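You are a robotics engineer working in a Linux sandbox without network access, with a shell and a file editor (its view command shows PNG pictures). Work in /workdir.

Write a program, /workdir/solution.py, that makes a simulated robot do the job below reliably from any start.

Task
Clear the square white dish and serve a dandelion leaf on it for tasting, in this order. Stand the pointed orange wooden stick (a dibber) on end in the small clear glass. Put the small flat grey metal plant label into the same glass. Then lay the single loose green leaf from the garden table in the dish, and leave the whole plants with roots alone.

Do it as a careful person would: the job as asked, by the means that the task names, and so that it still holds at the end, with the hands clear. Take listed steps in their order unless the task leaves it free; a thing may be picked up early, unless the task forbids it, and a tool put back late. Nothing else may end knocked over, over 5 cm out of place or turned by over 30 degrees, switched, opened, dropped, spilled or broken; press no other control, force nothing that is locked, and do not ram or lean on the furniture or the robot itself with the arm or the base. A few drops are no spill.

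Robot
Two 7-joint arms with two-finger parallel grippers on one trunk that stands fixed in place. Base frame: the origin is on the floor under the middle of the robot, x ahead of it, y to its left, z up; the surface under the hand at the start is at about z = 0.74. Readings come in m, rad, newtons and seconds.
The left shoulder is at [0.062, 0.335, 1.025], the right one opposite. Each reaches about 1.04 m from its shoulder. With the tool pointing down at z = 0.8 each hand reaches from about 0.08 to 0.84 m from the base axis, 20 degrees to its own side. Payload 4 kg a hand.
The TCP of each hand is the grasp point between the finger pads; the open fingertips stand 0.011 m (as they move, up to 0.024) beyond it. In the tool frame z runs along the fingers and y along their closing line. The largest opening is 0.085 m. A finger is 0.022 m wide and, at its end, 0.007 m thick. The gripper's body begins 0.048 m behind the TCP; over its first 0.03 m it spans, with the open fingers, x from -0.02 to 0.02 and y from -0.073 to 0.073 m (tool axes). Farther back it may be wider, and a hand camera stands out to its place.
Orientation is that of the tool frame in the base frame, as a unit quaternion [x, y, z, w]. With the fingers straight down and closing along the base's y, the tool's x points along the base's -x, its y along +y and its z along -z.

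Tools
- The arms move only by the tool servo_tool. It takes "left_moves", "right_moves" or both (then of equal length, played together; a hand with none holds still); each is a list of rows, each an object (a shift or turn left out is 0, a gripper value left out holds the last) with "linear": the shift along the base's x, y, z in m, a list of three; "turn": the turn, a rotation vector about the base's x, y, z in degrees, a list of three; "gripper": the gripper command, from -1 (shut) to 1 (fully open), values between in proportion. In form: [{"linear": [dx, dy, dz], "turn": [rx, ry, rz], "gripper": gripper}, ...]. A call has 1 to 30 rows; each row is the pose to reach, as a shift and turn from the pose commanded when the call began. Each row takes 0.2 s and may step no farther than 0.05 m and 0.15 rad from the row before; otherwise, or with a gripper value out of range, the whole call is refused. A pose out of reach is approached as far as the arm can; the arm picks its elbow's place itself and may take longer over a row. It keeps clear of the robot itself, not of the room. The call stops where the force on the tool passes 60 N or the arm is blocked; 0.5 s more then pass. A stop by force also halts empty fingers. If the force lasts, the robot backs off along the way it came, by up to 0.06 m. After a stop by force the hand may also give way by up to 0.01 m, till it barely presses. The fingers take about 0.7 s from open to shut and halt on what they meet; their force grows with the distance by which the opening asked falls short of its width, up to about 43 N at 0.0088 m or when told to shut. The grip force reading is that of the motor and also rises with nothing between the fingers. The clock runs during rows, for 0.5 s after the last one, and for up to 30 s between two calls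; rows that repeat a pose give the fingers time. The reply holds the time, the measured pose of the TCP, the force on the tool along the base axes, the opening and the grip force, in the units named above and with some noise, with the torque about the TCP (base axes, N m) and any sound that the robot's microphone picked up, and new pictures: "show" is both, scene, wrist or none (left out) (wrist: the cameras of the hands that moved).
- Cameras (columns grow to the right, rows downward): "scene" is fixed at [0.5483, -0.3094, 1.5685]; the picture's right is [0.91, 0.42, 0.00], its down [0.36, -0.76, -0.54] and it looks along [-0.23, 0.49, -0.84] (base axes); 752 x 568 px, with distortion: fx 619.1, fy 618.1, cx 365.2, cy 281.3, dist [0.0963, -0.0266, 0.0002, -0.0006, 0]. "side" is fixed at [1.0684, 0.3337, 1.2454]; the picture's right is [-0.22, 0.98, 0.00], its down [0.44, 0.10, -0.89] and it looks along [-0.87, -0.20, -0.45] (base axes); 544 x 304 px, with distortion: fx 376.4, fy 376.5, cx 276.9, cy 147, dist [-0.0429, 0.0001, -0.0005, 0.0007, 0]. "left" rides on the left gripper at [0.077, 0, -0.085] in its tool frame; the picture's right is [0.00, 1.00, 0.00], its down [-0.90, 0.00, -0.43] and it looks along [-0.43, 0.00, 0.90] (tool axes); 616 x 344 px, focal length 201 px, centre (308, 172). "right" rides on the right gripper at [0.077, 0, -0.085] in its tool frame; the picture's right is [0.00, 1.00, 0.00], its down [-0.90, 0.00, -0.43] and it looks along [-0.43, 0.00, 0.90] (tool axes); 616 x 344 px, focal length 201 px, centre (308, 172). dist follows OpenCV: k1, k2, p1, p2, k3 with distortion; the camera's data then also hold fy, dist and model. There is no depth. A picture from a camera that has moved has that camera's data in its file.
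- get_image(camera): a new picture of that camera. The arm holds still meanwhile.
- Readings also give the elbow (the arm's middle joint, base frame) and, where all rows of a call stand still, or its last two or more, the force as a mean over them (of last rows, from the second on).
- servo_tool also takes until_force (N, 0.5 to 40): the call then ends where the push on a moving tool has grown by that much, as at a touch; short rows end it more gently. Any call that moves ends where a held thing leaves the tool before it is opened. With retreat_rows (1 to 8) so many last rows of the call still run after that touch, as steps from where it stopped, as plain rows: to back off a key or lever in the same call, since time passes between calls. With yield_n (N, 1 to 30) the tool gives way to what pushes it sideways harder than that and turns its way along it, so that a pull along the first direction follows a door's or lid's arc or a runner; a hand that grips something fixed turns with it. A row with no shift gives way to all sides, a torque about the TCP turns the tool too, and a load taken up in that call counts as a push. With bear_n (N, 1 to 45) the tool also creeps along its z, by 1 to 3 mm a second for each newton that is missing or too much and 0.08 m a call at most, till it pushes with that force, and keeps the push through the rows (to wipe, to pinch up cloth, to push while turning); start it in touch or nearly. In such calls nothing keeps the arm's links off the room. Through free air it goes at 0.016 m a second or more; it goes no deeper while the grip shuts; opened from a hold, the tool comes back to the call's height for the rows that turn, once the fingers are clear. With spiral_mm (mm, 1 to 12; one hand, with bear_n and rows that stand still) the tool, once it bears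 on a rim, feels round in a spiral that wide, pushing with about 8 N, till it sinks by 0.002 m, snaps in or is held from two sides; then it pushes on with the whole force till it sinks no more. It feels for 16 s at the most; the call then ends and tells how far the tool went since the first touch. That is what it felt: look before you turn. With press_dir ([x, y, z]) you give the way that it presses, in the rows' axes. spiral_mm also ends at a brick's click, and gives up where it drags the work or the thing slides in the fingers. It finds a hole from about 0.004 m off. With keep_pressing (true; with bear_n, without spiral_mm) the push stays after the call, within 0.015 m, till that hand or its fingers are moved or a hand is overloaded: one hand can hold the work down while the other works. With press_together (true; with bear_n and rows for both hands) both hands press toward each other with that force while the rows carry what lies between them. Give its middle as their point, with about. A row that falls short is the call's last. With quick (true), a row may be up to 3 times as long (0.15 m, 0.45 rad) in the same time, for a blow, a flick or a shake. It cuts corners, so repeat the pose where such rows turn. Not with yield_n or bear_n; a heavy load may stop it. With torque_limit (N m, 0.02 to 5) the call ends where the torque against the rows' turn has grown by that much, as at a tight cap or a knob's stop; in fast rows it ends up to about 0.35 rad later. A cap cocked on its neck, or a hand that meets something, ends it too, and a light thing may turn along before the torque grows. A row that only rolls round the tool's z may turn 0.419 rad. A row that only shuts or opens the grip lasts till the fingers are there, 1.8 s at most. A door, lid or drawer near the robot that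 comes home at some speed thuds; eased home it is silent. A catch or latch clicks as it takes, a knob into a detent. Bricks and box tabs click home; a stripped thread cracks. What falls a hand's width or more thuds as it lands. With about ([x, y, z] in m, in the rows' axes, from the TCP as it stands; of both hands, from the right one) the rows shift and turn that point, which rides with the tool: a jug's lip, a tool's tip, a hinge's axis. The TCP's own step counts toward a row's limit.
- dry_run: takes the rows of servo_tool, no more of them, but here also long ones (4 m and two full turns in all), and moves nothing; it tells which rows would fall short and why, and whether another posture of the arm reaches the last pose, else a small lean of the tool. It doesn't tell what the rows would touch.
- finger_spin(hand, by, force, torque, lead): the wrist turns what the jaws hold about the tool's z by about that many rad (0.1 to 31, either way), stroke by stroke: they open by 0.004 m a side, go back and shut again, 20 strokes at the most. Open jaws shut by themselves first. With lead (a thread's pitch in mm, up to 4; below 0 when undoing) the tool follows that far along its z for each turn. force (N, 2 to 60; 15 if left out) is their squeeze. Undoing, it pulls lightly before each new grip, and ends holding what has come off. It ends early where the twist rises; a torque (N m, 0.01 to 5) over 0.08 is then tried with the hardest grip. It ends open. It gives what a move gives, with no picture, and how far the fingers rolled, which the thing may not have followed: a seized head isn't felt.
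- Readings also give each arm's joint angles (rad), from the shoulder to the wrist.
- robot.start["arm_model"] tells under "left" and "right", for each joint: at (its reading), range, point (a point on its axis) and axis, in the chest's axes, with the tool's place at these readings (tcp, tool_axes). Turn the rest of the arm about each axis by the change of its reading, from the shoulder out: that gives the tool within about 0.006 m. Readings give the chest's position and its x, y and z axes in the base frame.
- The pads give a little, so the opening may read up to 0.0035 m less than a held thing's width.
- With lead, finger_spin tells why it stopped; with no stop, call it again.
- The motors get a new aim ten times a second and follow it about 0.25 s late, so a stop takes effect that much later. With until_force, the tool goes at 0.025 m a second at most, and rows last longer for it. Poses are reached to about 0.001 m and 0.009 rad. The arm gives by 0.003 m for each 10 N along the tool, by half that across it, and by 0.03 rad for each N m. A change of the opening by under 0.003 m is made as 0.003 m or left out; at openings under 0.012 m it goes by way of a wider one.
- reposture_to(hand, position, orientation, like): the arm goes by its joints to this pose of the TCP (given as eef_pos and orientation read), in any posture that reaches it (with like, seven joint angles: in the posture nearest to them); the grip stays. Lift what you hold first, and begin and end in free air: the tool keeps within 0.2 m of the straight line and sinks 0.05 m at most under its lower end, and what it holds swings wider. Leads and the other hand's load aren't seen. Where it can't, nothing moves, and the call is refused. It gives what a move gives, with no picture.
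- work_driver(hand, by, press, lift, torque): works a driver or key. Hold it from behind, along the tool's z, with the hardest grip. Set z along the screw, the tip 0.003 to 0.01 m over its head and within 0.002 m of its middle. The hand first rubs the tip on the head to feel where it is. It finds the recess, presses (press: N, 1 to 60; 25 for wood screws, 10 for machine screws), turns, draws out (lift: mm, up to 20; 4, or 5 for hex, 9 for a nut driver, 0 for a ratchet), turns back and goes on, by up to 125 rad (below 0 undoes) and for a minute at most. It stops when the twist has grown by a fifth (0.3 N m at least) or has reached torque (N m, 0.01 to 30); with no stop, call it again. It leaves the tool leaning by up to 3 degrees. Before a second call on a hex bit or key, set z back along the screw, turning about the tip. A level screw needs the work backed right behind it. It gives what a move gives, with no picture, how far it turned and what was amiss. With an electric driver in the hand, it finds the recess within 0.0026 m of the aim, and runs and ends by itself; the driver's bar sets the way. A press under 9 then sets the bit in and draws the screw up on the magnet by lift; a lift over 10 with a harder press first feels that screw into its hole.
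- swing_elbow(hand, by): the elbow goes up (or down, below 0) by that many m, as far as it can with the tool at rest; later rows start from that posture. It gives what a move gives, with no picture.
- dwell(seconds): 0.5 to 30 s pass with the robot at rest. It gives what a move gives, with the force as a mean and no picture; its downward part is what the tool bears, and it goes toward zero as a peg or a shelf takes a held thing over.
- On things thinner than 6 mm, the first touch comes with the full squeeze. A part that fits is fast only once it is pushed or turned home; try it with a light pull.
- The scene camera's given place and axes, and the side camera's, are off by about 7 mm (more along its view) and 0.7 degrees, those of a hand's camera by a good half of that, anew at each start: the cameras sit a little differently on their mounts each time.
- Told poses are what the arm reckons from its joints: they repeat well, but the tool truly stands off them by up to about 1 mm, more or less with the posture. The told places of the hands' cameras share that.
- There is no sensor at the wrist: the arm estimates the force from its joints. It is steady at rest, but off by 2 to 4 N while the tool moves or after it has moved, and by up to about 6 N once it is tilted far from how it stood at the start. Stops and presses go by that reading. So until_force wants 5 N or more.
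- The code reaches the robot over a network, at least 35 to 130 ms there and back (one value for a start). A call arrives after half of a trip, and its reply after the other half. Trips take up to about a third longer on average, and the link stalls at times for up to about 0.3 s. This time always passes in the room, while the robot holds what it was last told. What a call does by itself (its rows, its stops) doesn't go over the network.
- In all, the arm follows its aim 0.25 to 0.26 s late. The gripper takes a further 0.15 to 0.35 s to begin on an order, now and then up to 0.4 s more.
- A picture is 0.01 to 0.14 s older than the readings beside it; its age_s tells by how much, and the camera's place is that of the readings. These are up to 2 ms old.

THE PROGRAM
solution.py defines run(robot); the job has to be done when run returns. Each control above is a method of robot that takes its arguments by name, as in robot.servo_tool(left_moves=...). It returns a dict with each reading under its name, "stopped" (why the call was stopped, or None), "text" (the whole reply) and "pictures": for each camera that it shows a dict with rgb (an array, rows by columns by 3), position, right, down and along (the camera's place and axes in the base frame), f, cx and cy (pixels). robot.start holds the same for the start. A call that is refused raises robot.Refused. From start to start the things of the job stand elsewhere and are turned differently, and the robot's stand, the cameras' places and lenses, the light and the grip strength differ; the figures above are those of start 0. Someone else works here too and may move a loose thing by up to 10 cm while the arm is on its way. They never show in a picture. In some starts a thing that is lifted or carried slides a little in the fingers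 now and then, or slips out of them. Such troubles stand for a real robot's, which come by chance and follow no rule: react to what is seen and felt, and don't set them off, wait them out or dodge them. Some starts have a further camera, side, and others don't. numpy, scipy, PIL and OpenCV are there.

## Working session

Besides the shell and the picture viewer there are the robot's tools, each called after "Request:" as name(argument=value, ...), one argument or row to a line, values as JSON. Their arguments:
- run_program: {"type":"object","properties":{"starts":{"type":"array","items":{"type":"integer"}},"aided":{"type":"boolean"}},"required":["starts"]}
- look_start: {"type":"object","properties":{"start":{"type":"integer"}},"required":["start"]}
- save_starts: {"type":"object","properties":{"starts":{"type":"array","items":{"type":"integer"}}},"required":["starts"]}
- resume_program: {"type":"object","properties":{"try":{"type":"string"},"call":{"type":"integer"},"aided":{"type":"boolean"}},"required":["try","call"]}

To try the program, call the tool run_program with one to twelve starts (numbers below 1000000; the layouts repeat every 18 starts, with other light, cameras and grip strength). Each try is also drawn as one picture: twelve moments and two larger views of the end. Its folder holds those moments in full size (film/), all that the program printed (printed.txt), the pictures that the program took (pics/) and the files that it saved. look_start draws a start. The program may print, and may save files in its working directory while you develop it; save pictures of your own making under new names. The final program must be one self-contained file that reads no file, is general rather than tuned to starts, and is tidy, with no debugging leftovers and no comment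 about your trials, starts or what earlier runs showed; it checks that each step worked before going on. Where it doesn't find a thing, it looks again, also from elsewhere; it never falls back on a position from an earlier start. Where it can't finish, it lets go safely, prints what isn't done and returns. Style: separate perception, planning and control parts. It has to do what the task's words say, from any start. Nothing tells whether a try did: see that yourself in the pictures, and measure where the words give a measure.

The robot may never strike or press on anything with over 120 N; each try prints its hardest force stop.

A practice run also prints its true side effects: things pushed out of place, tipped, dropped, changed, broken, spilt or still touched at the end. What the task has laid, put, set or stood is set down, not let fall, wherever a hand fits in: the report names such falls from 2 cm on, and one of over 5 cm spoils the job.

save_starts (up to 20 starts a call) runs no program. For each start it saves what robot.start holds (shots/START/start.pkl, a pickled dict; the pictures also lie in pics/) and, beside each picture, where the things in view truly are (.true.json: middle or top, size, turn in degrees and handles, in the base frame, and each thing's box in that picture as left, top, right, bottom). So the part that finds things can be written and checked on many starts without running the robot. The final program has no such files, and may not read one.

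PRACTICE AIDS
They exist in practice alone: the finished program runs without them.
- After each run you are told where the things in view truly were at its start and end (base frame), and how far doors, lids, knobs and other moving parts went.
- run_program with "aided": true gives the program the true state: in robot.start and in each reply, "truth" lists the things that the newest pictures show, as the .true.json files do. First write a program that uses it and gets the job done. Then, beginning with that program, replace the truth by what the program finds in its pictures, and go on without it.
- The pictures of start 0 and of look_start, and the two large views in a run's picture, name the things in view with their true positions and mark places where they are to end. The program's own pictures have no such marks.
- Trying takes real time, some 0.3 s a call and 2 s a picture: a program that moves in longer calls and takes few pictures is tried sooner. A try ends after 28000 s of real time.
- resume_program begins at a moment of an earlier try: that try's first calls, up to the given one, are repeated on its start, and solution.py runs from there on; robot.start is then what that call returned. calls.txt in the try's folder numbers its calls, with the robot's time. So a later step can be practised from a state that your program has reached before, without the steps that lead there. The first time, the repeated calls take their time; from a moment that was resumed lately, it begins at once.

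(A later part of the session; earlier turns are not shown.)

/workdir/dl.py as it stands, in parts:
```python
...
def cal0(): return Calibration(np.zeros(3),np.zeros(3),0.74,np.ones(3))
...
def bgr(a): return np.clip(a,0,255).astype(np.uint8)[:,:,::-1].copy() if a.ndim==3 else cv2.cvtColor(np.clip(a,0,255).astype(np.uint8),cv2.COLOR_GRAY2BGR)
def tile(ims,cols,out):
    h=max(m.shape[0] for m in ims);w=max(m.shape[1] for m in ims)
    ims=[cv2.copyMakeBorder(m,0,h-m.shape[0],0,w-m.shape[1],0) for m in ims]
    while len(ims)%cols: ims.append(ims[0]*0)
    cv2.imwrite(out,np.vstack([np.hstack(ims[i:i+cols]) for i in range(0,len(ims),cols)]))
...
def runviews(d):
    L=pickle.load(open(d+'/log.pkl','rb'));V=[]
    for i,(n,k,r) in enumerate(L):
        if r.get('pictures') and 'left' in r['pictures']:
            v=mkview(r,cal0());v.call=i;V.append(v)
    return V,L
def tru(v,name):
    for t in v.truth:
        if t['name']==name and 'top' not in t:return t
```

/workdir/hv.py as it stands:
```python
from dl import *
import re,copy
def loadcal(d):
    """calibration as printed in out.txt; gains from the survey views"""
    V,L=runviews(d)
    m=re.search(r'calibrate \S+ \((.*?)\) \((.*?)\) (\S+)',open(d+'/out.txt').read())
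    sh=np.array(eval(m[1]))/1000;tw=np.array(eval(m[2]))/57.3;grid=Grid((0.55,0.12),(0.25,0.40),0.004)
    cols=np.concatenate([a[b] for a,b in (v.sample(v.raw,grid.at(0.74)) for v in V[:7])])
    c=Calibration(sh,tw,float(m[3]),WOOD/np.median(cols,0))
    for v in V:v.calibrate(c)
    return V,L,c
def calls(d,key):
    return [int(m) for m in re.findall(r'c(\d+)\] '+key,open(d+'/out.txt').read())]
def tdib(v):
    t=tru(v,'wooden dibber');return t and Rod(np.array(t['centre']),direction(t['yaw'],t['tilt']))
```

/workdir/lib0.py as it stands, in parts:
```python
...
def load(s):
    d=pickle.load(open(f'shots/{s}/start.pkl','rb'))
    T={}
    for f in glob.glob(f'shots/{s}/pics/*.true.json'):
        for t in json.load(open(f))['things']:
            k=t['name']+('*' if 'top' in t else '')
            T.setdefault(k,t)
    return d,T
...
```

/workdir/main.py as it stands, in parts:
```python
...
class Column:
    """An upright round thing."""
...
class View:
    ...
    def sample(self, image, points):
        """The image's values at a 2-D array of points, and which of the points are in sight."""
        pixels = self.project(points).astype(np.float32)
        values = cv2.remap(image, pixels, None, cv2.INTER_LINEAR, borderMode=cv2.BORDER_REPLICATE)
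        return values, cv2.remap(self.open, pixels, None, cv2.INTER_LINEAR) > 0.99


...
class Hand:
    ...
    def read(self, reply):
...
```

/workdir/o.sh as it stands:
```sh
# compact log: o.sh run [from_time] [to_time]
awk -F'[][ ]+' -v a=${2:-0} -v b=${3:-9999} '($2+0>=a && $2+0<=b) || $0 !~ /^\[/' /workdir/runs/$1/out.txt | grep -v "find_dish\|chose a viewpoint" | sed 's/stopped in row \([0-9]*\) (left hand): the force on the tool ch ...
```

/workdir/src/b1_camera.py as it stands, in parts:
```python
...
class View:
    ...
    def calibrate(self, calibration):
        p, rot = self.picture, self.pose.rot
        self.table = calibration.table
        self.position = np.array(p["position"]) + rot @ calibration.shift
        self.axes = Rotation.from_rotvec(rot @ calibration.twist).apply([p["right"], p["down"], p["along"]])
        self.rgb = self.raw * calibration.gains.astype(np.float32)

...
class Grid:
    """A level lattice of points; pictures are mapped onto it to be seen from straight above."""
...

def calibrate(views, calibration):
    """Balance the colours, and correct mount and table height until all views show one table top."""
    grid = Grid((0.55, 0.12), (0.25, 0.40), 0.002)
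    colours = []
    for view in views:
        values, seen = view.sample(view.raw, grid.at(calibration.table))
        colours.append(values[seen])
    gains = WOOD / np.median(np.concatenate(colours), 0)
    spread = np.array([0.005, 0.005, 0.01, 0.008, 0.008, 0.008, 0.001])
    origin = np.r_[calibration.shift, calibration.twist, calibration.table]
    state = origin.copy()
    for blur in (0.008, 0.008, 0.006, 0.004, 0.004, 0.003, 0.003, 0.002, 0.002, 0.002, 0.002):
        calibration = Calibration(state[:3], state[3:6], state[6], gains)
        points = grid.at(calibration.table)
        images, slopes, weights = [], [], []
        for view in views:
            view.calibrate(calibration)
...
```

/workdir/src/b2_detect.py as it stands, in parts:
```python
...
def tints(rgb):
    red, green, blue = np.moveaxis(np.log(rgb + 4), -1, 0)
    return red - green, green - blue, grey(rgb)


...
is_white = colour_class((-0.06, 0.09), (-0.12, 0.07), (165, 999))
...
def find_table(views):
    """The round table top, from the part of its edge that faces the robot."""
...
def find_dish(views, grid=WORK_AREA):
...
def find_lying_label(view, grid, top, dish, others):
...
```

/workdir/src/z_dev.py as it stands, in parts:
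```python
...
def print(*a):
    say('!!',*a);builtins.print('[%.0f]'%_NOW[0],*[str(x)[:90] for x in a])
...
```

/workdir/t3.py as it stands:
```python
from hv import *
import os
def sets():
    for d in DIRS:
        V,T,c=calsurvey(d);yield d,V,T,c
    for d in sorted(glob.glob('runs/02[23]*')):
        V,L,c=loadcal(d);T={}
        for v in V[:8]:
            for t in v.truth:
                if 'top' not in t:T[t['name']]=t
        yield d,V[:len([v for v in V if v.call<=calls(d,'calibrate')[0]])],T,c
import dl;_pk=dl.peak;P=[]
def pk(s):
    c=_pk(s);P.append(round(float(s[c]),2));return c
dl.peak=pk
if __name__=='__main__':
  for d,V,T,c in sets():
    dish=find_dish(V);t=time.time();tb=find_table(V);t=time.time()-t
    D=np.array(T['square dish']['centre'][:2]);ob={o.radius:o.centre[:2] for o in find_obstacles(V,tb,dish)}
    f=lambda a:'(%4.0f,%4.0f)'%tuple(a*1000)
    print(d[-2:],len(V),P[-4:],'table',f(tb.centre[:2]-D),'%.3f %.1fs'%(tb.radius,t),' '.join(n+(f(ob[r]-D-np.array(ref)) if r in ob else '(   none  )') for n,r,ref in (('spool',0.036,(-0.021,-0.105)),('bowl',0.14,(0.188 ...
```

Request:
run_program(
  starts=[37,38,40,41,43,50],
  aided=true,
)

```text
start 37: the program ran to its end; ended at 233 s after 141 calls; force stops 0; side effects: none; picture: runs/025_start37/film.png
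truly, at the start (base frame, m): wooden dibber middle [0.53, 0.162, 0.76], turned 161.0 degrees; small glass top [0.39, 0.251, 0.749], turned -46.0 degrees; zinc plant label middle [0.565, 0.171, 0.747], turned -22.0 degrees; dandelion leaf middle [0.52, -0.121, 0.741], its own corners [[0.468, -0.068, 0.741], [0.531, -0.165, 0.743], [0.564, -0.154, 0.743], [0.473, -0.064, 0.741]], 100% lying open; dish top [0.578, 0.191, 0.746], turned 71.0 degrees; wooden salad bowl middle [0.765, 0.51, 0.795], turned 90.0 degrees; small glass middle [0.39, 0.251, 0.769], turned -46.0 degrees; twine spool middle [0.556, 0.086, 0.778], turned 90.0 degrees; square dish middle [0.577, 0.191, 0.749], turned 71.0 degrees; twine end middle [0.602, 0.082, 0.752]; short twine middle [0.641, 0.027, 0.741]
truly, at the end (base frame, m): wooden dibber middle [0.371, 0.256, 0.812], turned 165.0 degrees; small glass top [0.39, 0.251, 0.749], turned -46.0 degrees; zinc plant label middle [0.397, 0.254, 0.77], turned -71.0 degrees; dandelion leaf middle [0.571, 0.197, 0.749], its own corners [[0.543, 0.263, 0.748], [0.563, 0.154, 0.747], [0.598, 0.149, 0.752], [0.54, 0.26, 0.753]], 100% lying open; dish top [0.578, 0.191, 0.746], turned 71.0 degrees; square dish middle [0.578, 0.191, 0.749], turned 71.0 degrees; twine spool middle [0.556, 0.086, 0.778], turned 90.0 degrees; twine end middle [0.602, 0.082, 0.752]; small glass middle [0.39, 0.251, 0.769], turned -46.0 degrees; twine coil middle [0.642, 0.114, 0.742]; cigarette stub middle [0.711, 0.096, 0.76], turned 98.0 degrees; cigarette stub middle [0.722, 0.119, 0.753], turned -178.0 degrees; cigarette stub middle [0.717, 0.108, 0.753], turned 174.0 degrees; cigarette stub middle [0.725, 0.098, 0.76], turned 78.0 degrees; ashtray middle [0.72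, 0.102, 0.753], turned 90.0 degrees; cigarette stub middle [0.724, 0.097, 0.753], turned -174.0 degrees
[129] a move was cut short: stopped in row 4 (left hand): the held thing left the tool; the comm
[233] The job is done.

start 38: the program ran to its end; ended at 220 s after 134 calls; force stops 0; side effects: none; picture: runs/025_start38/film.png
truly, at the start (base frame, m): wooden dibber middle [0.48, 0.112, 0.76], turned 161.0 degrees; small glass top [0.461, 0.417, 0.749], turned 66.0 degrees; zinc plant label middle [0.515, 0.121, 0.747], turned -22.0 degrees; dandelion leaf middle [0.47, -0.171, 0.741], its own corners [[0.418, -0.118, 0.741], [0.481, -0.215, 0.743], [0.514, -0.204, 0.743], [0.423, -0.114, 0.741]], 100% lying open; dish top [0.528, 0.141, 0.746], turned 71.0 degrees; twine spool middle [0.506, 0.036, 0.778], turned 90.0 degrees; small glass middle [0.461, 0.417, 0.769], turned 66.0 degrees; twine end middle [0.552, 0.032, 0.752]; square dish middle [0.527, 0.141, 0.749], turned 71.0 degrees; short twine middle [0.591, -0.023, 0.741]; twine coil middle [0.592, 0.064, 0.742]; wooden salad bowl middle [0.715, 0.46, 0.795], turned 90.0 degrees; cigarette stub middle [0.661, 0.046, 0.76], turned 98.0 degrees; cigarette stub middle [0.668, 0.036, 0.753], turned 170.0 degrees; cigarette stub middle [0.675, 0.048, 0.76], turned 78.0 degrees; cigarette stub middle [0.667, 0.058, 0.753], turned 174.0 degrees
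truly, at the end (base frame, m): wooden dibber middle [0.449, 0.434, 0.812], turned 130.0 degrees; small glass top [0.461, 0.417, 0.749], turned 66.0 degrees; zinc plant label middle [0.467, 0.417, 0.77], turned -93.0 degrees; dandelion leaf middle [0.521, 0.145, 0.75], its own corners [[0.49, 0.209, 0.752], [0.517, 0.102, 0.756], [0.551, 0.099, 0.747], [0.492, 0.207, 0.758]], 100% lying open; dish top [0.528, 0.141, 0.746], turned 71.0 degrees; square dish middle [0.528, 0.142, 0.749], turned 71.0 degrees; twine spool middle [0.506, 0.036, 0.778], turned 90.0 degrees; twine end middle [0.552, 0.032, 0.752]; twine coil middle [0.592, 0.064, 0.742]; cigarette stub middle [0.661, 0.046, 0.76], turned 98.0 degrees; cigarette stub middle [0.672, 0.069, 0.753], turned -178.0 degrees; cigarette stub middle [0.667, 0.058, 0.753], turned 174.0 degrees; cigarette stub middle [0.675, 0.048, 0.76], turned 78.0 degrees; ashtray middle [0.67, 0.052, 0.753], turned 90.0 degrees; cigarette stub middle [0.674, 0.047, 0.753], turned -174.0 degrees; cigarette stub middle [0.668, 0.036, 0.753], turned 170.0 degrees
[220] The job is done.

start 40: the program ran to its end; ended at 192 s after 115 calls; force stops 0; side effects: none; picture: runs/025_start40/film.png
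truly, at the start (base frame, m): wooden dibber middle [0.48, 0.163, 0.76], turned 161.0 degrees; small glass top [0.313, 0.055, 0.749], turned 9.0 degrees; zinc plant label middle [0.514, 0.171, 0.747], turned -22.0 degrees; dandelion leaf middle [0.47, -0.121, 0.741], its own corners [[0.418, -0.068, 0.741], [0.481, -0.165, 0.743], [0.514, -0.154, 0.743], [0.423, -0.064, 0.741]], 100% lying open; dish top [0.527, 0.191, 0.746], turned 71.0 degrees; square dish middle [0.527, 0.191, 0.749], turned 71.0 degrees; twine spool middle [0.506, 0.086, 0.778], turned 90.0 degrees; twine end middle [0.552, 0.082, 0.752]; twine coil middle [0.592, 0.114, 0.742]; cigarette stub middle [0.661, 0.096, 0.76], turned 98.0 degrees; cigarette stub middle [0.672, 0.119, 0.753], turned -178.0 degrees; cigarette stub middle [0.667, 0.108, 0.753], turned 174.0 degrees; cigarette stub middle [0.675, 0.098, 0.76], turned 78.0 degrees; ashtray middle [0.67, 0.102, 0.753], turned 90.0 degrees; small glass middle [0.313, 0.055, 0.769], turned 9.0 degrees; cigarette stub middle [0.674, 0.097, 0.753], turned -174.0 degrees
truly, at the end (base frame, m): wooden dibber middle [0.294, 0.059, 0.812], turned 163.0 degrees; small glass top [0.313, 0.055, 0.749], turned 9.0 degrees; zinc plant label middle [0.313, 0.056, 0.777], turned -18.0 degrees; dandelion leaf middle [0.526, 0.196, 0.748], its own corners [[0.493, 0.26, 0.75], [0.526, 0.151, 0.747], [0.561, 0.154, 0.751], [0.491, 0.257, 0.756]], 100% lying open; dish top [0.527, 0.191, 0.746], turned 71.0 degrees; square dish middle [0.527, 0.191, 0.749], turned 71.0 degrees; twine spool middle [0.506, 0.086, 0.778], turned 90.0 degrees; twine end middle [0.552, 0.082, 0.752]; twine coil middle [0.592, 0.114, 0.742]; cigarette stub middle [0.661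, 0.096, 0.76], turned 98.0 degrees; cigarette stub middle [0.672, 0.119, 0.753], turned -178.0 degrees; cigarette stub middle [0.667, 0.108, 0.753], turned 174.0 degrees; cigarette stub middle [0.675, 0.098, 0.76], turned 78.0 degrees; ashtray middle [0.67, 0.102, 0.753], turned 90.0 degrees; cigarette stub middle [0.674, 0.097, 0.753], turned -174.0 degrees; cigarette stub middle [0.668, 0.086, 0.753], turned 170.0 degrees
[192] The job is done.

start 41: the program ran to its end; ended at 275 s after 172 calls; force stops 0; side effects: none; picture: runs/025_start41/film.png
truly, at the start (base frame, m): wooden dibber middle [0.48, 0.163, 0.76], turned 161.0 degrees; small glass top [0.514, 0.43, 0.749], turned 143.0 degrees; zinc plant label middle [0.514, 0.171, 0.747], turned -22.0 degrees; dandelion leaf middle [0.47, -0.121, 0.741], its own corners [[0.418, -0.068, 0.741], [0.481, -0.165, 0.743], [0.514, -0.154, 0.743], [0.423, -0.064, 0.741]], 100% lying open; dish top [0.527, 0.191, 0.746], turned 71.0 degrees; twine spool middle [0.506, 0.086, 0.778], turned 90.0 degrees; small glass middle [0.514, 0.43, 0.769], turned 143.0 degrees; twine end middle [0.552, 0.082, 0.752]; short twine middle [0.591, 0.027, 0.741]; square dish middle [0.527, 0.191, 0.749], turned 71.0 degrees; wooden salad bowl middle [0.715, 0.51, 0.795], turned 90.0 degrees; twine coil middle [0.592, 0.114, 0.742]
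truly, at the end (base frame, m): wooden dibber middle [0.509, 0.449, 0.812], turned 101.0 degrees; small glass top [0.514, 0.43, 0.749], turned 143.0 degrees; zinc plant label middle [0.517, 0.425, 0.774], turned -73.0 degrees; dandelion leaf middle [0.527, 0.196, 0.75], its own corners [[0.489, 0.257, 0.749], [0.529, 0.151, 0.747], [0.564, 0.155, 0.752], [0.491, 0.256, 0.755]], 100% lying open; dish top [0.527, 0.191, 0.746], turned 72.0 degrees; square dish middle [0.527, 0.191, 0.749], turned 72.0 degrees; twine spool middle [0.506, 0.086, 0.778], turned 90.0 degrees; twine end middle [0.552, 0.082, 0.752]; twine coil middle [0.592, 0.114, 0.742]; small glass middle [0.514, 0.43, 0.769], turned 143.0 degrees; cigarette stub middle [0.661, 0.096, 0.76], turned 98.0 degrees; cigarette stub middle [0.672, 0.119, 0.753], turned -178.0 degrees; cigarette stub middle [0.667, 0.108, 0.753], turned 174.0 degrees; cigarette stub middle [0.675, 0.098, 0.76], turned 78.0 degrees; ashtray middle [0.67, 0.102, 0.753], turned 90.0 degrees; cigarette stub middle [0.674, 0.097, 0.753], turned -174.0 degrees
[64] a move was cut short: stopped in row 5 (left hand): the held thing left the tool; the comm
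[98] a move was cut short: stopped in row 5 (left hand): the held thing left the tool; the comm
[275] The job is done.

start 43: the program ran to its end; ended at 244 s after 152 calls; force stops 0; side effects: none; picture: runs/025_start43/film.png
truly, at the start (base frame, m): wooden dibber middle [0.43, 0.162, 0.76], turned 161.0 degrees; small glass top [0.3, 0.101, 0.749], turned 30.0 degrees; zinc plant label middle [0.465, 0.171, 0.747], turned -22.0 degrees; dandelion leaf middle [0.42, -0.121, 0.741], its own corners [[0.368, -0.068, 0.741], [0.431, -0.165, 0.743], [0.464, -0.154, 0.743], [0.373, -0.064, 0.741]], 100% lying open; dish top [0.478, 0.191, 0.746], turned 71.0 degrees; wooden salad bowl middle [0.665, 0.51, 0.795], turned 90.0 degrees; twine spool middle [0.456, 0.086, 0.778], turned 90.0 degrees; square dish middle [0.477, 0.191, 0.749], turned 71.0 degrees; short twine middle [0.541, 0.027, 0.741]; twine end middle [0.502, 0.082, 0.752]; chopping board middle [0.664, -0.161, 0.744], turned -48.0 degrees; small glass middle [0.3, 0.101, 0.769], turned 30.0 degrees; dandelion flower middle [0.738, 0.298, 0.748], turned 124.0 degrees; cigarette stub middle [0.611, 0.096, 0.76], turned 98.0 degrees; twine coil middle [0.542, 0.114, 0.742]; cigarette stub middle [0.618, 0.086, 0.753], turned 170.0 degrees
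truly, at the end (base frame, m): wooden dibber middle [0.284, 0.091, 0.812], turned -152.0 degrees; small glass top [0.3, 0.101, 0.749], turned 31.0 degrees; zinc plant label middle [0.456, 0.155, 0.747], turned -35.0 degrees; dandelion leaf middle [0.42, -0.121, 0.741], its own corners [[0.368, -0.068, 0.741], [0.431, -0.165, 0.743], [0.464, -0.154, 0.743], [0.373, -0.064, 0.741]], 100% lying open; dish top [0.477, 0.191, 0.746], turned 72.0 degrees; twine spool middle [0.456, 0.086, 0.778], turned 90.0 degrees; square dish middle [0.477, 0.191, 0.749], turned 72.0 degrees; twine end middle [0.502, 0.082, 0.752]; twine coil middle [0.542, 0.114, 0.742]; cigarette stub middle [0.611, 0.096, 0.76], turned 98.0 degrees; cigarette stub middle [0.625, 0.098, 0.76], turned 78.0 degrees; cigarette stub middle [0.617, 0.108, 0.753], turned 174.0 degrees; small glass middle [0.3, 0.101, 0.769], turned 31.0 degrees; cigarette stub middle [0.622, 0.119, 0.753], turned -178.0 degrees; short twine middle [0.541, 0.027, 0.741]; cigarette stub middle [0.618, 0.086, 0.753], turned 170.0 degrees
[120] a move was cut short: stopped in row 4 (left hand): the held thing left the tool; the comm
[141] there is no clear way to the label
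[161] there is no clear way to the label
[184] there is no clear way to the label
[204] there is no clear way to the label
[223] there is no clear way to the label
[244] Not done: put the label into the glass; lay the leaf in the dish

start 50: the program ran to its end; ended at 195 s after 117 calls; force stops 0; side effects: none; picture: runs/025_start50/film.png
truly, at the start (base frame, m): wooden dibber middle [0.48, 0.163, 0.76], turned 161.0 degrees; small glass top [0.661, 0.196, 0.749], turned -76.0 degrees; zinc plant label middle [0.514, 0.171, 0.747], turned -22.0 degrees; dandelion leaf middle [0.47, -0.121, 0.741], its own corners [[0.418, -0.068, 0.741], [0.481, -0.165, 0.743], [0.514, -0.154, 0.743], [0.423, -0.064, 0.741]], 100% lying open; dish top [0.527, 0.191, 0.746], turned 71.0 degrees; wooden salad bowl middle [0.715, 0.51, 0.795], turned 90.0 degrees; twine spool middle [0.506, 0.086, 0.778], turned 90.0 degrees; twine end middle [0.552, 0.082, 0.752]; short twine middle [0.591, 0.027, 0.741]; square dish middle [0.527, 0.191, 0.749], turned 71.0 degrees; small glass middle [0.661, 0.196, 0.769], turned -76.0 degrees; twine coil middle [0.592, 0.114, 0.742]; cigarette stub middle [0.661, 0.096, 0.76], turned 98.0 degrees; dandelion flower middle [0.788, 0.298, 0.748], turned 124.0 degrees; cigarette stub middle [0.668, 0.086, 0.753], turned 170.0 degrees; cigarette stub middle [0.675, 0.098, 0.76], turned 78.0 degrees
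truly, at the end (base frame, m): wooden dibber middle [0.672, 0.214, 0.811], turned 62.0 degrees; small glass top [0.661, 0.196, 0.749], turned -76.0 degrees; zinc plant label middle [0.654, 0.197, 0.772], turned -91.0 degrees; dandelion leaf middle [0.521, 0.192, 0.749], its own corners [[0.488, 0.256, 0.754], [0.518, 0.148, 0.748], [0.553, 0.148, 0.751], [0.487, 0.252, 0.76]], 100% lying open; dish top [0.528, 0.192, 0.746], turned 71.0 degrees; square dish middle [0.528, 0.192, 0.749], turned 71.0 degrees; twine spool middle [0.506, 0.086, 0.778], turned 90.0 degrees; small glass middle [0.661, 0.196, 0.769], turned -76.0 degrees; twine end middle [0.552, 0.082, 0.752]; twine coil middle [0.592, 0.114, 0.742]; cigarette stub middle [0.661, 0.096, 0.76], turned 98.0 degrees; cigarette stub middle [0.672, 0.119, 0.753], turned -178.0 degrees; cigarette stub middle [0.667, 0.108, 0.753], turned 174.0 degrees; cigarette stub middle [0.675, 0.098, 0.76], turned 78.0 degrees; ashtray middle [0.67, 0.102, 0.753], turned 90.0 degrees; cigarette stub middle [0.674, 0.097, 0.753], turned -174.0 degrees
[195] The job is done.
```

```bash
cd /workdir && for s in 37 38 40 41 43 50; do echo == $s; grep -h "inhand\|label_in_glass\|calibrate\|dry\|find_standing" runs/025_start$s/out.txt | sed 's/ [0-9.]*s / /' | cut -c1-130 | head -14; done; sh o.sh 025_start43 100 142
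```

```text
== 37
[ 29.3 c20] calibrate (1.4,-1.7,-5.4) (-0.08,0.38,-0.08) 0.7402
[ 68.3 c36] inhand hover dibber true end (1.2,0.6,0.1) mid (0.7,0.6,0.9) ang 1
[ 76.3 c39] inhand rel dibber true end (0.9,1.0,-0.2) mid (0.2,1.1,0.9) ang 1
[ 91.7 c50] find_standing_dibber (372.9,256.3,810.7) yaw 165.1 el 74.4 c0.63 | T (371,256,812) 165.0 75 
[112.1 c63] inhand rel label true end (-1.5,1.0,0.4) mid (-1.4,0.6,-0.1) ang 1
[129.9 c76] inhand rel label true end (-42.4,-21.1,96.1) mid (-40.9,-9.5,98.0) ang 24 SLID
[145.3 c87] find_standing_dibber (372.7,256.2,810.7) yaw 164.7 el 74.4 c0.65 | T (371,256,812) 165.0 75 
[145.3 c87] label_in_glass 0.1 | T (503,205,751) -173.0 22 
[176.0 c102] inhand hover label true end (0.7,3.6,2.1) mid (0.9,2.4,1.9) ang 2
[180.8 c104] inhand rel label true end (0.9,2.9,2.2) mid (1.2,1.6,2.0) ang 3
[195.1 c115] find_standing_dibber (372.1,256.4,810.8) yaw 164.0 el 74.8 c0.62 | T (371,256,812) 165.0 75 
[195.1 c115] label_in_glass 0.56 | T (397,254,770) -71.0 47 
== 38
[ 38.9 c21] calibrate (2.6,-0.3,-0.1) (-0.36,-0.61,-0.42) 0.7432
[ 97.2 c55] inhand hover dibber true end (-0.9,1.2,2.4) mid (-1.3,0.2,3.1) ang 1
[105.7 c58] inhand rel dibber true end (-1.1,0.9,2.9) mid (-1.5,-0.0,3.6) ang 1
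[121.3 c69] find_standing_dibber (450.4,434.8,814.5) yaw 131.6 el 77.8 c0.68 | T (449,434,812) 130.0 78 
[140.8 c82] inhand rel label true end (-1.5,0.0,2.7) mid (-1.7,-0.3,3.1) ang 1
[160.9 c95] inhand hover label true end (-1.0,0.6,4.4) mid (-1.0,0.3,4.4) ang 1
[165.5 c97] inhand rel label true end (-0.9,0.9,4.6) mid (-0.9,0.6,4.6) ang 1
[180.3 c108] find_standing_dibber (449.9,434.8,814.6) yaw 130.2 el 78.5 c0.61 | T (449,434,812) 130.0 78 
[180.3 c108] label_in_glass 0.62 | T (467,417,770) -93.0 47 
== 40
[ 30.1 c20] calibrate (0.9,0.5,-5.9) (0.10,-0.19,-0.27) 0.7405
[ 69.2 c36] inhand hover dibber true end (1.2,1.3,-0.3) mid (0.2,0.3,1.3) ang 2
[ 77.4 c39] inhand rel dibber true end (0.7,1.4,-1.2) mid (-0.4,0.4,0.8) ang 2
[ 93.0 c50] find_standing_dibber (293.8,60.3,811.3) yaw 163.2 el 75.5 c0.6 | T (294,59,812) 163.0 76 
[113.0 c63] inhand rel label true end (1.6,-0.8,0.3) mid (1.4,-0.2,0.8) ang 1
[132.8 c76] inhand hover label true end (0.5,-0.3,1.6) mid (0.1,-0.0,2.0) ang 1
[137.5 c78] inhand rel label true end (0.4,-0.2,2.0) mid (0.2,-0.1,2.2) ang 1
[153.0 c89] find_standing_dibber (293.3,60.4,811.4) yaw 163.4 el 76.0 c0.49 | T (294,59,812) 163.0 76 
[153.0 c89] label_in_glass 0.56 | T (313,56,777) -18.0 72 
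== 41
[ 29.9 c20] calibrate (3.3,-2.9,-6.3) (0.29,-0.08,0.26) 0.7401
[ 64.7 c34] inhand rel dibber true end (-28.3,-0.3,39.8) mid (-28.9,-0.6,40.7) ang 1 SLID
[ 79.6 c45] find_standing_dibber None c0.01 | T (475,166,760) 161.0 5 
[ 98.8 c56] inhand rel dibber true end (-63.6,-7.2,66.4) mid (-31.3,-6.7,40.3) ang 38 SLID
[113.6 c67] find_standing_dibber None c0.01 | T (469,176,761) 161.0 45 
[138.8 c81] inhand hover dibber true end (-3.4,0.7,2.9) mid (-1.4,-0.1,-0.1) ang 3
[147.4 c84] inhand rel dibber true end (-2.9,1.0,1.5) mid (-1.6,0.3,-0.6) ang 2
[162.8 c95] find_standing_dibber (509.6,450.2,810.8) yaw 101.5 el 75.6 c0.65 | T (509,449,812) 101.0 80 
[182.3 c108] inhand rel label true end (0.2,0.5,-0.3) mid (-0.1,0.4,0.5) ang 2
[210.8 c127] inhand hover label true end (1.1,1.9,0.4) mid (0.5,1.3,1.1) ang 2
[215.6 c129] inhand rel label true end (0.7,1.1,0.3) mid (0.3,0.7,0.8) ang 2
[230.3 c140] find_standing_dibber (509.6,450.6,810.9) yaw 101.7 el 75.9 c0.56 | T (509,449,812) 101.0 80 
[230.3 c140] label_in_glass 0.22 | T (517,425,774) -73.0 59 
== 43
[ 29.4 c20] calibrate (-1.3,-2.2,1.0) (-0.17,-0.14,-0.36) 0.7422
[ 49.6 c27]    dry left hand would fall short: row 3 (row 3: joint 4 at its end (1 is at the shoulder); short by 0.02 m
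[ 49.6 c28]    dry left hand would fall short: row 3 (row 3: joint 4 at its end (1 is at the shoulder); short by 0.021 
[ 73.4 c38] inhand hover dibber true end (-0.1,2.0,1.6) mid (-0.7,1.1,2.6) ang 1
[ 81.9 c41] inhand rel dibber true end (0.1,1.6,0.1) mid (-1.1,0.7,2.1) ang 2
[ 97.0 c52] find_standing_dibber (283.3,92.5,813.2) yaw -152.3 el 76.6 c0.52 | T (284,91,812) -152.0 77 
[120.9 c64] inhand rel label true end (-6.1,27.3,11.5) mid (-5.3,20.6,11.5) ang 13 SLID
[134.8 c75] find_standing_dibber (283.2,92.4,813.2) yaw -152.4 el 76.5 c0.52 | T (284,91,812) -152.0 77 
[134.8 c75] label_in_glass 0.12 | T (456,155,747) -35.0 1 
[154.9 c89] find_standing_dibber (283.2,92.3,813.2) yaw -152.9 el 76.6 c0.52 | T (284,91,812) -152.0 77 
[154.9 c89] label_in_glass 0.15 | T (456,155,747) -35.0 1 
[174.8 c103] find_standing_dibber (283.4,92.6,813.2) yaw -152.6 el 76.7 c0.52 | T (284,91,812) -152.0 77 
[174.8 c103] label_in_glass 0.16 | T (456,155,747) -35.0 1 
[197.8 c120] find_standing_dibber (283.5,92.7,813.2) yaw -152.7 el 76.7 c0.53 | T (284,91,812) -152.0 77 
== 50
[ 29.3 c20] calibrate (-0.1,-1.0,0.9) (-0.13,-0.08,-0.24) 0.7405
[ 70.9 c37] inhand hover dibber true end (0.1,0.4,-1.1) mid (-0.4,0.5,-0.3) ang 1
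[ 79.4 c40] inhand rel dibber true end (-0.4,0.7,-1.7) mid (-1.0,0.6,-0.8) ang 1
[ 93.3 c51] find_standing_dibber (672.0,212.8,810.2) yaw 62.0 el 71.8 c0.68 | T (672,214,811) 62.0 71 
[114.3 c64] inhand rel label true end (-1.3,-0.4,0.2) mid (-1.2,0.3,-0.2) ang 2
[137.3 c78] inhand hover label true end (1.2,-0.0,0.7) mid (1.0,0.2,0.9) ang 1
[142.2 c80] inhand rel label true end (1.0,0.5,0.1) mid (0.6,0.8,0.4) ang 1
[156.1 c91] find_standing_dibber (672.6,213.6,810.0) yaw 63.6 el 71.1 c0.67 | T (672,214,811) 62.0 71 
[156.1 c91] label_in_glass 0.24 | T (654,197,772) -91.0 89 
[102.8 c55] find_lying_label (464.1,172.7,748.9) yaw 157.7 el 0.0 c0.63 | T (465,171,747) -22.0 1 
[102.8 c55] label_pinches 6
[106.5 c57] chose the label (447.6,179.5,774.2) h158 z(0.32,-0.13,-0.94) room 12.3
[107.3 c58] find_lying_label (464.3,172.5,748.9) yaw 158.3 el 0.0 c0.62 | T (465,171,747) -22.0 1 
[107.3 c58] label_pinches 4
[112.1 c60]    servo (447.8,179.1,772.1) w 0.0156 gf 0.0 F [-1.1, -1.5, 2.3] 
[119.2 c62]    servo (447.6,179.4,772.1) w 0.0095 gf 7.9 F [-0.9, 0.9, 5.4] 
[120.2 c63]    servo (448.1,180.7,782.9) w 0.0053 gf 0.1 F [0.2, -0.8, -1.8] stopped in row 4 (left hand): the held thing left the tool; the comman
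[120.2 c63] !! a move was cut short: stopped in row 4 (left hand): the held thing left the tool; the commanded pose is now the measured one
[120.9 c64] inhand rel label true end (-6.1,27.3,11.5) mid (-5.3,20.6,11.5) ang 13 SLID
[122.7 c65]    servo (448.1,180.8,782.8) w 0.0137 gf 0.1 F [-0.8, -0.2, -2.5] 
[127.4 c69] glass_candidates [('(300.5,102.0)', 0.7)] | T (300,101,769) 31.0 0 
[134.8 c75] find_standing_dibber (283.2,92.4,813.2) yaw -152.4 el 76.5 c0.52 | T (284,91,812) -152.0 77 
[134.8 c75] label_in_glass 0.12 | T (456,155,747) -35.0 1 
[141.0 c78] find_lying_label (455.6,157.0,748.9) yaw 145.0 el 0.0 c0.6 | T (456,155,747) -35.0 1 
[141.0 c78] label_pinches 0
[141.0 c78] !! there is no clear way to the label
```

```bash
cd /workdir && cat > t1.py <<'E'
from hv import *
for d in sorted(glob.glob('runs/02[235]*')):
    L=pickle.load(open(d+'/log.pkl','rb'))
    for i,(n,k,r) in enumerate(L):
        m=k.get('left_moves')
        if n=='servo_tool' and m and 'linear' not in m[0] and 'gripper' in m[0] and 0.005<(m[0]['gripper']+1)/2*0.085<0.009:
            nxt=[x[2] for x in L[i+1:i+4] if x[0]=='servo_tool']
            print(d[5:8],d[-2:],'ask %.1f'%((m[0]['gripper']+1)/2*85),'z %.1f'%(r['left_eef_pos'][2]*1000),'w',r['left_width'],'gf',r['left_grip_force'],'Fz',r['left_contact_force'][2],'t %.1f'%(r['time']-L[i-1][2]['time']),'->',[(x['left_width'],x['left_grip_force'],'LEFT' if 'left the' in (x['stopped'] or '') else '') for x in nxt[:2]])
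E
python t1.py; cat > t4.py <<'E'
from t3 import *
import dl
src=open('src/b1_camera.py').read();i=src.index('def calibrate(views')
for sp in ('0.001','1e-6'):
    exec(src[i:].replace('0.008, 0.008, 0.001]','0.008, 0.008, %s]'%sp),dl.__dict__)
    for d in ('runs/025_start38','runs/025_start43','runs/025_start50','runs/023_start45'):
        V,L=runviews(d);n=calls(d,'calibrate')[0];S=[v for v in V if v.call<=n][-7:];c=dl.calibrate(S,cal0());E=[]
        for v in V:v.calibrate(c)
        dish=find_dish(S);tb=find_table(S)
        for cl in calls(d,'find_lying_label')[:4]:
            v=[v for v in V if v.call==cl][0];t=tru(v,'zinc plant label');r=find_lying_label(v,Grid(t['centre'][:2],0.1,0.0015),tb,find_dish([v],Grid(dish.centre[:2],0.2,0.002)) or dish,[Column(np.zeros(3),0.01,0.01)])
            E.append(((r.centre-t['centre'])*1000).round(1).tolist() if r else None)
        print(sp,d[-2:],'%.4f'%c.table,(c.shift*1000).round(1),E)
E
python t4.py
```

```text
022 36 ask 8.4 z 772.6 w 0.0096 gf 4.0 Fz 2.4 t 1.9 -> [(0.0153, 0.1, ''), (0.0153, 0.1, '')]
022 36 ask 8.4 z 772.3 w 0.0096 gf 22.8 Fz 4.2 t 1.7 -> [(0.0096, 22.4, ''), (0.0096, 23.1, '')]
022 36 ask 7.5 z 779.7 w 0.0099 gf 26.4 Fz 1.6 t 2.0 -> [(0.0099, 26.4, ''), (0.0099, 25.9, '')]
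022 39 ask 8.4 z 771.9 w 0.0097 gf 3.4 Fz 3.0 t 1.5 -> [(0.0153, 0.2, ''), (0.0153, 0.0, '')]
022 39 ask 8.4 z 772.3 w 0.0097 gf 19.8 Fz 1.5 t 1.7 -> [(0.0097, 19.7, ''), (0.0097, 19.7, '')]
022 39 ask 7.5 z 778.4 w 0.0099 gf 22.3 Fz 1.8 t 1.9 -> [(0.0099, 22.3, ''), (0.0099, 22.3, '')]
023 37 ask 8.4 z 772.0 w 0.0096 gf 17.0 Fz 2.9 t 2.0 -> [(0.0096, 17.1, ''), (0.0096, 16.9, '')]
023 37 ask 7.5 z 778.6 w 0.01 gf 18.4 Fz 0.9 t 1.9 -> [(0.01, 18.6, ''), (0.01, 19.1, '')]
023 38 ask 8.0 z 832.4 w 0.0079 gf 0.1 Fz -0.9 t 1.6 -> [(0.0079, 0.0, ''), (0.0853, 0.0, '')]
023 38 ask 8.4 z 773.6 w 0.0097 gf 20.3 Fz 3.1 t 2.0 -> [(0.0097, 19.7, ''), (0.0097, 19.9, '')]
023 38 ask 7.5 z 784.3 w 0.0101 gf 23.8 Fz 0.0 t 2.0 -> [(0.0101, 23.7, ''), (0.0101, 23.7, '')]
023 40 ask 8.0 z 928.6 w 0.008 gf 0.0 Fz -0.5 t 1.6 -> [(0.008, 0.2, ''), (0.0853, 0.1, '')]
023 41 ask 8.0 z 828.0 w 0.0079 gf 0.1 Fz 0.1 t 1.8 -> [(0.0079, 0.1, ''), (0.0853, 0.1, '')]
023 43 ask 8.4 z 771.9 w 0.0095 gf 1.4 Fz 2.4 t 6.1 -> [(0.0144, 0.2, ''), (0.0144, 0.0, '')]
023 43 ask 8.4 z 771.9 w 0.0095 gf 0.8 Fz 2.4 t 6.3 -> [(0.0144, 0.1, ''), (0.0148, 0.1, '')]
023 43 ask 8.4 z 771.9 w 0.0095 gf 4.1 Fz 2.7 t 1.8 -> [(0.0152, 0.0, ''), (0.0152, 0.0, '')]
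023 43 ask 8.4 z 771.8 w 0.0095 gf 1.6 Fz 2.9 t 1.6 -> [(0.0152, 0.1, ''), (0.0228, 0.0, '')]
023 45 ask 8.4 z 771.5 w 0.0096 gf 3.2 Fz 4.1 t 1.6 -> [(0.0154, 0.0, ''), (0.0154, 0.0, '')]
023 45 ask 8.4 z 771.4 w 0.0096 gf 3.5 Fz 2.0 t 1.9 -> [(0.0154, 0.0, ''), (0.0154, 0.0, '')]
023 45 ask 8.4 z 771.5 w 0.0096 gf 20.2 Fz 2.9 t 2.0 -> [(0.0096, 20.8, ''), (0.0096, 20.4, '')]
023 45 ask 7.5 z 779.6 w 0.0099 gf 21.7 Fz 0.6 t 1.9 -> [(0.0099, 22.0, ''), (0.0099, 22.1, '')]
023 47 ask 8.4 z 772.7 w 0.0101 gf 5.3 Fz 3.9 t 1.9 -> [(0.015, 0.2, ''), (0.015, 0.2, '')]
023 47 ask 8.4 z 772.7 w 0.0095 gf 22.5 Fz 2.3 t 1.8 -> [(0.0095, 22.5, ''), (0.0095, 22.5, '')]
023 47 ask 7.5 z 780.1 w 0.0101 gf 23.3 Fz 0.2 t 2.0 -> [(0.0101, 23.9, ''), (0.0101, 24.0, '')]
023 50 ask 8.4 z 772.3 w 0.0095 gf 4.4 Fz 5.6 t 1.8 -> [(0.0152, 0.1, ''), (0.0152, 0.0, '')]
023 50 ask 8.4 z 772.3 w 0.0095 gf 17.5 Fz 3.7 t 1.6 -> [(0.0095, 18.3, ''), (0.0095, 17.7, '')]
023 50 ask 7.5 z 780.1 w 0.0099 gf 20.0 Fz 1.0 t 1.7 -> [(0.0099, 19.4, ''), (0.0099, 19.7, '')]
025 37 ask 7.0 z 772.2 w 0.0096 gf 19.6 Fz 4.2 t 1.7 -> [(0.0096, 19.6, ''), (0.0096, 19.5, '')]
025 37 ask 7.0 z 779.6 w 0.01 gf 18.9 Fz 1.0 t 1.9 -> [(0.01, 19.3, ''), (0.006, 0.1, 'LEFT')]
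025 37 ask 7.0 z 779.7 w 0.01 gf 21.7 Fz 1.0 t 1.8 -> [(0.01, 21.6, ''), (0.01, 22.5, '')]
025 38 ask 7.0 z 773.6 w 0.0097 gf 24.8 Fz 2.3 t 1.6 -> [(0.0097, 25.0, ''), (0.0097, 25.0, '')]
025 38 ask 7.0 z 782.7 w 0.0101 gf 24.4 Fz -0.1 t 1.9 -> [(0.0101, 24.4, ''), (0.0101, 24.0, '')]
025 40 ask 7.0 z 772.0 w 0.0095 gf 18.1 Fz 3.6 t 1.8 -> [(0.0095, 17.9, ''), (0.0095, 18.3, '')]
025 40 ask 7.0 z 779.6 w 0.01 gf 18.6 Fz -1.5 t 1.9 -> [(0.01, 18.6, ''), (0.01, 18.1, '')]
025 41 ask 8.0 z 826.4 w 0.0079 gf 0.0 Fz -0.1 t 1.8 -> [(0.0079, 0.1, ''), (0.0853, 0.1, '')]
025 41 ask 8.0 z 829.2 w 0.0079 gf 0.1 Fz 0.4 t 1.8 -> [(0.0079, 0.1, ''), (0.0853, 0.0, '')]
025 41 ask 7.0 z 771.9 w 0.0097 gf 24.5 Fz 4.1 t 1.8 -> [(0.0097, 24.8, ''), (0.0097, 24.9, '')]
025 41 ask 7.0 z 778.9 w 0.0101 gf 23.3 Fz 2.5 t 1.8 -> [(0.0101, 23.3, ''), (0.0101, 23.3, '')]
025 43 ask 7.0 z 772.1 w 0.0095 gf 7.9 Fz 5.4 t 6.1 -> [(0.0053, 0.1, 'LEFT'), (0.0065, 0.1, '')]
025 50 ask 7.0 z 772.4 w 0.0095 gf 19.1 Fz 4.1 t 1.9 -> [(0.0095, 18.9, ''), (0.0095, 18.9, '')]
025 50 ask 7.0 z 779.9 w 0.0099 gf 20.0 Fz 0.8 t 1.9 -> [(0.0099, 19.4, ''), (0.0099, 19.4, '')]Traceback (most recent call last):
  File "/workdir/t4.py", line 11, in <module>
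    v=[v for v in V if v.call==cl][0];t=tru(v,'zinc plant label');r=find_lying_label(v,Grid(t['centre'][:2],0.1,0.0015),tb,find_dish([v],Grid(dish.centre[:2],0.2,0.002)) or dish,[Column(np.zeros(3),0.01,0.01)])
                                                                                                                                              ^^^^^^^^^^^
AttributeError: 'NoneType' object has no attribute 'centre'
```

```bash
cd /workdir && cat exp2.py; cat runs/024_start43/printed.txt | cut -c1-200; python - <<'E'
import pickle
L=pickle.load(open('/workdir/runs/025_start43/log.pkl','rb'))
for i in (31,32,33,34,62):
    print(i,L[i][0],str(L[i][1])[:80],L[i][2]['time'],L[i][2].get('left_width'),L[i][2].get('left_grip_force'))
print(L[62][2]['text'][:300]); print(L[62][2]['text'][-200:])
E
```

```text
def _exp(robot):
    j=Job(robot);hand=j.hand;w=j.world
    w.table=0.7405;w.dish=Dish(np.array([0.4775,0.191,0.7405]),71.2)
    for ask in ASKS:
        j.view();t=_T[LN]
        rod=Rod(np.array(t['centre']),direction(t['yaw']+180 if abs(t['yaw'])<90 else t['yaw']))
        pinch=placing(tool(yaw_of(rod.axis),-15),LOW_CORNER,at_height(rod.at(0.018),0.7462))
        hand.move([pinch.shifted(0.004*UP)],step=0.015)
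        hand.feel(pinch.shifted(-0.004*UP),step=0.001)
        hand.press(0.001)
        t0=hand.reply['time'];hand.grip(ask);a=(hand.width,hand.squeeze,round(hand.reply['time']-t0,1))
        z=hand.pose
        hand.move([z.shifted(0.004*UP),z.shifted(0.012*UP)],step=0.008)
        j.view();t=_T.get(LN,t)
        print(ask,a,'lifted',hand.width,hand.squeeze,t['centre'],t['yaw'],t['tilt'])
        hand.move([z.shifted(0.002*UP)],step=0.008)
        hand.grip(0.015)
        hand.move([z.shifted(0.03*UP)],step=0.015)
_run=_exp
[112] 0.0084 (0.0095, 1.3, 6.1) lifted 0.0087 0.0 [0.464, 0.17, 0.747] -22.0 1
[125] 0.0084 (0.0095, 1.9, 1.8) lifted 0.0084 0.0 [0.463, 0.169, 0.747] -22.0 1
[142] 0.0084 (0.0095, 1.6, 6.1) lifted 0.0087 0.0 [0.462, 0.168, 0.747] -21.0 1
[159] 0.008 (0.0095, 3.2, 6.2) lifted 0.0095 3.5 [0.461, 0.166, 0.753] -21.0 12
[171] 0.008 (0.0095, 1.5, 1.8) lifted 0.0087 0.0 [0.461, 0.165, 0.747] -21.0 1
[188] 0.008 (0.0095, 3.9, 6.2) lifted 0.0076 0.1 [0.46, 0.165, 0.747] -28.0 1
[200] 0.0076 (0.0095, 4.4, 1.6) lifted 0.0095 3.9 [0.46, 0.164, 0.757] -26.0 1
[218] 0.0076 (0.0095, 2.1, 6.1) lifted 0.0084 0.0 [0.458, 0.163, 0.747] -26.0 1
[230] 0.0076 (0.0095, 4.5, 1.5) lifted 0.0095 5.1 [0.458, 0.162, 0.758] -25.0 1
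[247] 0.007 (0.0095, 5.6, 6.2) lifted 0.0095 5.7 [0.457, 0.161, 0.757] -24.0 1
[264] 0.007 (0.0095, 5.9, 6.1) lifted 0.0095 5.9 [0.457, 0.161, 0.757] -24.0 1
[281] 0.007 (0.0095, 6.8, 6.2) lifted 0.0095 6.6 [0.456, 0.159, 0.758] -24.0 1
31 servo_tool {'left_moves': [{}], 'show': 'wrist'} 57.9 0.0255 0.1
32 servo_tool {'left_moves': [{'linear': [0.0020030866970883188, -5.5491776884131205e-05, -0.0 60.0 0.0255 0.2
33 servo_tool {'left_moves': [{'linear': [0.0008477820753920451, -0.00020918550478060682, -0.0 64.1 0.0255 0.1
34 servo_tool {'left_moves': [{'gripper': -1.0}, {'gripper': -1.0}, {'gripper': -1.0}, {'gripp 66.0 0.0133 21.3
62 servo_tool {'left_moves': [{'gripper': -0.8352941176470589}, {'gripper': -0.835294117647058 119.2 0.0095 7.9
time: 119.2
left_eef_pos: [0.4476, 0.1794, 0.7721]
left_orientation: [0.966, -0.187, 0.175, 0.032]
left_contact_force: [-0.9, 0.9, 5.4]
left_mean force: [-0.97, 0.82, 5.49]
left_torque: [0.01, -0.22, 0.06]
left_width: 0.0095
left_grip_force: 7.9
left_joint angles: [-0.435, 1.22, -1.354, 2.292, 1.826
0.069, -0.3438, 1.4451]
left joints allow a turn about the tool's z of: [6.109, -1.571]
chest position: [-0.0001, 0.0002, 1.0249]
chest axes: [[1.0, 0.0, 0.0001], [0.0, 1.0, 0.0], [-0.0001, 0.0, 1.0]]
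```

```bash
cd /workdir && cat > t4.py <<'E'
from t3 import *
import dl
src=open('src/b1_camera.py').read();i=src.index('def calibrate(views')
for d in ('runs/025_start38','runs/025_start43','runs/025_start50','runs/023_start45','runs/023_start47'):
    for sp in ('0.001','1e-6'):
        exec(src[i:].replace('0.008, 0.008, 0.001]','0.008, 0.008, %s]'%sp),dl.__dict__)
        V,L=runviews(d);n=calls(d,'calibrate')[0];S=[v for v in V if v.call<=n][-7:];c=dl.calibrate(S,cal0());E=[]
        for v in V:v.calibrate(c)
        dish=find_dish(S);tb=find_table(S)
        for cl in calls(d,'find_lying_label')[:4]:
            v=[v for v in V if v.call==cl][0];t=tru(v,'zinc plant label')
            if not t: continue
            r=find_lying_label(v,Grid(t['centre'][:2],0.1,0.0015),tb,find_dish([v],Grid(dish.centre[:2],0.2,0.002)) or dish,[Column(np.zeros(3),0.01,0.01)])
            E.append(((r.centre-t['centre'])*1000).round(1).tolist() if r else None)
        print(sp,d[-2:],'%.4f'%c.table,(c.shift*1000).round(1),E)
E
python t4.py
```

```text
Traceback (most recent call last):
  File "/workdir/t4.py", line 13, in <module>
    r=find_lying_label(v,Grid(t['centre'][:2],0.1,0.0015),tb,find_dish([v],Grid(dish.centre[:2],0.2,0.002)) or dish,[Column(np.zeros(3),0.01,0.01)])
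                                                                                ^^^^^^^^^^^
AttributeError: 'NoneType' object has no attribute 'centre'
```

```bash
cd /workdir && head -24 runs/025_start38/out.txt | cut -c1-150; cat > t1.py <<'E'
from hv import *
V,L,c=loadcal('runs/025_start38');n=calls('runs/025_start38','calibrate')[0]
ims=[]
for v in V[:8]:
    a=bgr(v.rgb);a[is_white(v.rgb)]=(255,0,255);ims.append(cv2.resize(a,None,fx=0.52,fy=0.52))
    p=v.sample(v.rgb,np.array([[[0.55,0.15,0.746],[0.52,0.16,0.746]]]))[0][0];print(v.call,p.round(),np.round(tints(p),2).T.tolist())
tile(ims,4,'m.png');print(c)
E
python t1.py
```

```text
[ 38.9 c21] calibrate 5.2s (2.6,-0.3,-0.1) (-0.36,-0.61,-0.42) 0.7432
[ 38.9 c21] find_dish 0.6s None None c0.48 | T (527,141,749) 71.0 1 
[ 46.8 c23] chose a viewpoint (389.4,-214.6,925.1) h75 z(-0.04,-0.17,-0.98) room 1000.0
[ 47.6 c24] find_dish 0.1s None None c0.48 | T (527,141,749) 71.0 1 
[ 50.3 c26] chose a viewpoint (389.4,-14.6,925.1) h75 z(-0.04,-0.17,-0.98) room 1000.0
[ 51.1 c27] find_dish 0.1s None None c0.48 | T (527,141,749) 71.0 1 
[ 53.5 c29] chose a viewpoint (389.4,185.4,925.1) h75 z(-0.04,-0.17,-0.98) room 1000.0
[ 54.2 c30] find_dish 0.2s (530.5,141.4,743.2) 72.3 c0.73 | T (527,141,749) 71.0 1 
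[ 56.6 c32] chose a viewpoint (541.2,181.9,865.3) h75 z(-0.04,-0.17,-0.98) room 1000.0
[ 57.4 c33] find_dish 0.2s (529.9,140.8,743.2) 71.8 c0.84 | T (527,141,749) 71.0 1 
[ 57.4 c33] find_obstacles 0.8s ['(507,36)', '(711,456)', '(672,51)', '(759,-3)']
[ 57.4 c33] find_lying_dibber 2.2s (481.2,112.7,763.4) yaw 161.9 el 6.3 c0.38 | T (480,112,760) 161.0 5 
[ 57.4 c33] find_leaf 0.2s (475.6,-174.1,745.2) yaw -51.7 el 0.0 | T (470,-171,741)   0.744
[ 57.4 c33] glass_candidates 2.3s [('(461.0,415.5)', 0.7), ('(492.5,94.5)', 0.28), ('(494.0,-156.0)', 0.27)] 
[ 66.9 c35] chose a viewpoint (419.1,415.5,865.3) h180 z(0.17,-0.00,-0.98) room 123.6
[ 67.7 c36] glass_candidates 0.1s [('(462.5,418.5)', 0.79)] | T (461,417,769) 66.0 0 
[ 70.6 c38] chose a viewpoint (441.4,125.7,865.3) h162 z(0.17,-0.05,-0.98) room 54.8
[ 71.4 c39] find_dish 0.2s (528.4,141.5,743.2) 71.4 c0.78 | T (527,141,749) 71.0 1 
[ 71.4 c39] find_lying_dibber 1.1s (481.9,112.6,763.0) yaw 161.8 el 6.0 c0.51 | T (480,112,760) 161.0 5 
[ 71.4 c39] dibber_grasps 0.1s 50
[ 75.2 c41] chose the dibber (443.1,125.3,780.9) h162 z(0.42,-0.14,-0.90) room 44.0
[ 75.9 c42] find_dish 0.2s (528.1,142.0,743.2) 71.8 c0.79 | T (527,141,749) 71.0 1 
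[ 75.9 c42] find_lying_dibber 1.1s (482.4,112.6,763.0) yaw 161.8 el 6.0 c0.51 | T (480,112,760) 161.0 5 
[ 75.9 c42] dibber_grasps 0.1s 48
0 [[240. 226. 223.]
 [243. 226. 224.]] [[0.05999999865889549, 0.019999999552965164, 229.55999755859375], [0.07000000029802322, 0.009999999776482582, 230.57000732421875]]
2 [[251. 235. 231.]
 [249. 235. 232.]] [[0.07000000029802322, 0.019999999552965164, 239.30999755859375], [0.05999999865889549, 0.009999999776482582, 238.63999938964844]]
6 [[254. 239. 235.]
 [259. 243. 239.]] [[0.05999999865889549, 0.009999999776482582, 242.6199951171875], [0.07000000029802322, 0.019999999552965164, 246.82000732421875]]
9 [[67. 62. 62.]
 [54. 50. 48.]] [[0.07000000029802322, 0.0, 63.720001220703125], [0.07999999821186066, 0.029999999329447746, 50.61000061035156]]
12 [[245. 230. 227.]
 [254. 238. 235.]] [[0.05999999865889549, 0.009999999776482582, 233.77000427246094], [0.05999999865889549, 0.009999999776482582, 242.3699951171875]]
15 [[206. 196. 193.]
 [212. 200. 196.]] [[0.05000000074505806, 0.009999999776482582, 198.67999267578125], [0.05999999865889549, 0.019999999552965164, 202.72000122070312]]
18 [[220. 207. 204.]
 [224. 212. 207.]] [[0.05999999865889549, 0.019999999552965164, 210.1699981689453], [0.05999999865889549, 0.019999999552965164, 214.5]]
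21 [[259. 243. 239.]
 [261. 246. 242.]] [[0.07000000029802322, 0.009999999776482582, 247.1199951171875], [0.05999999865889549, 0.019999999552965164, 249.50999450683594]]
Calibration(shift=array([ 0.0026, -0.0003, -0.0001]), twist=array([-0.0063, -0.0106, -0.0073]), table=0.7432, gains=array([1.1389, 1.014 , 0.983 ]))
```

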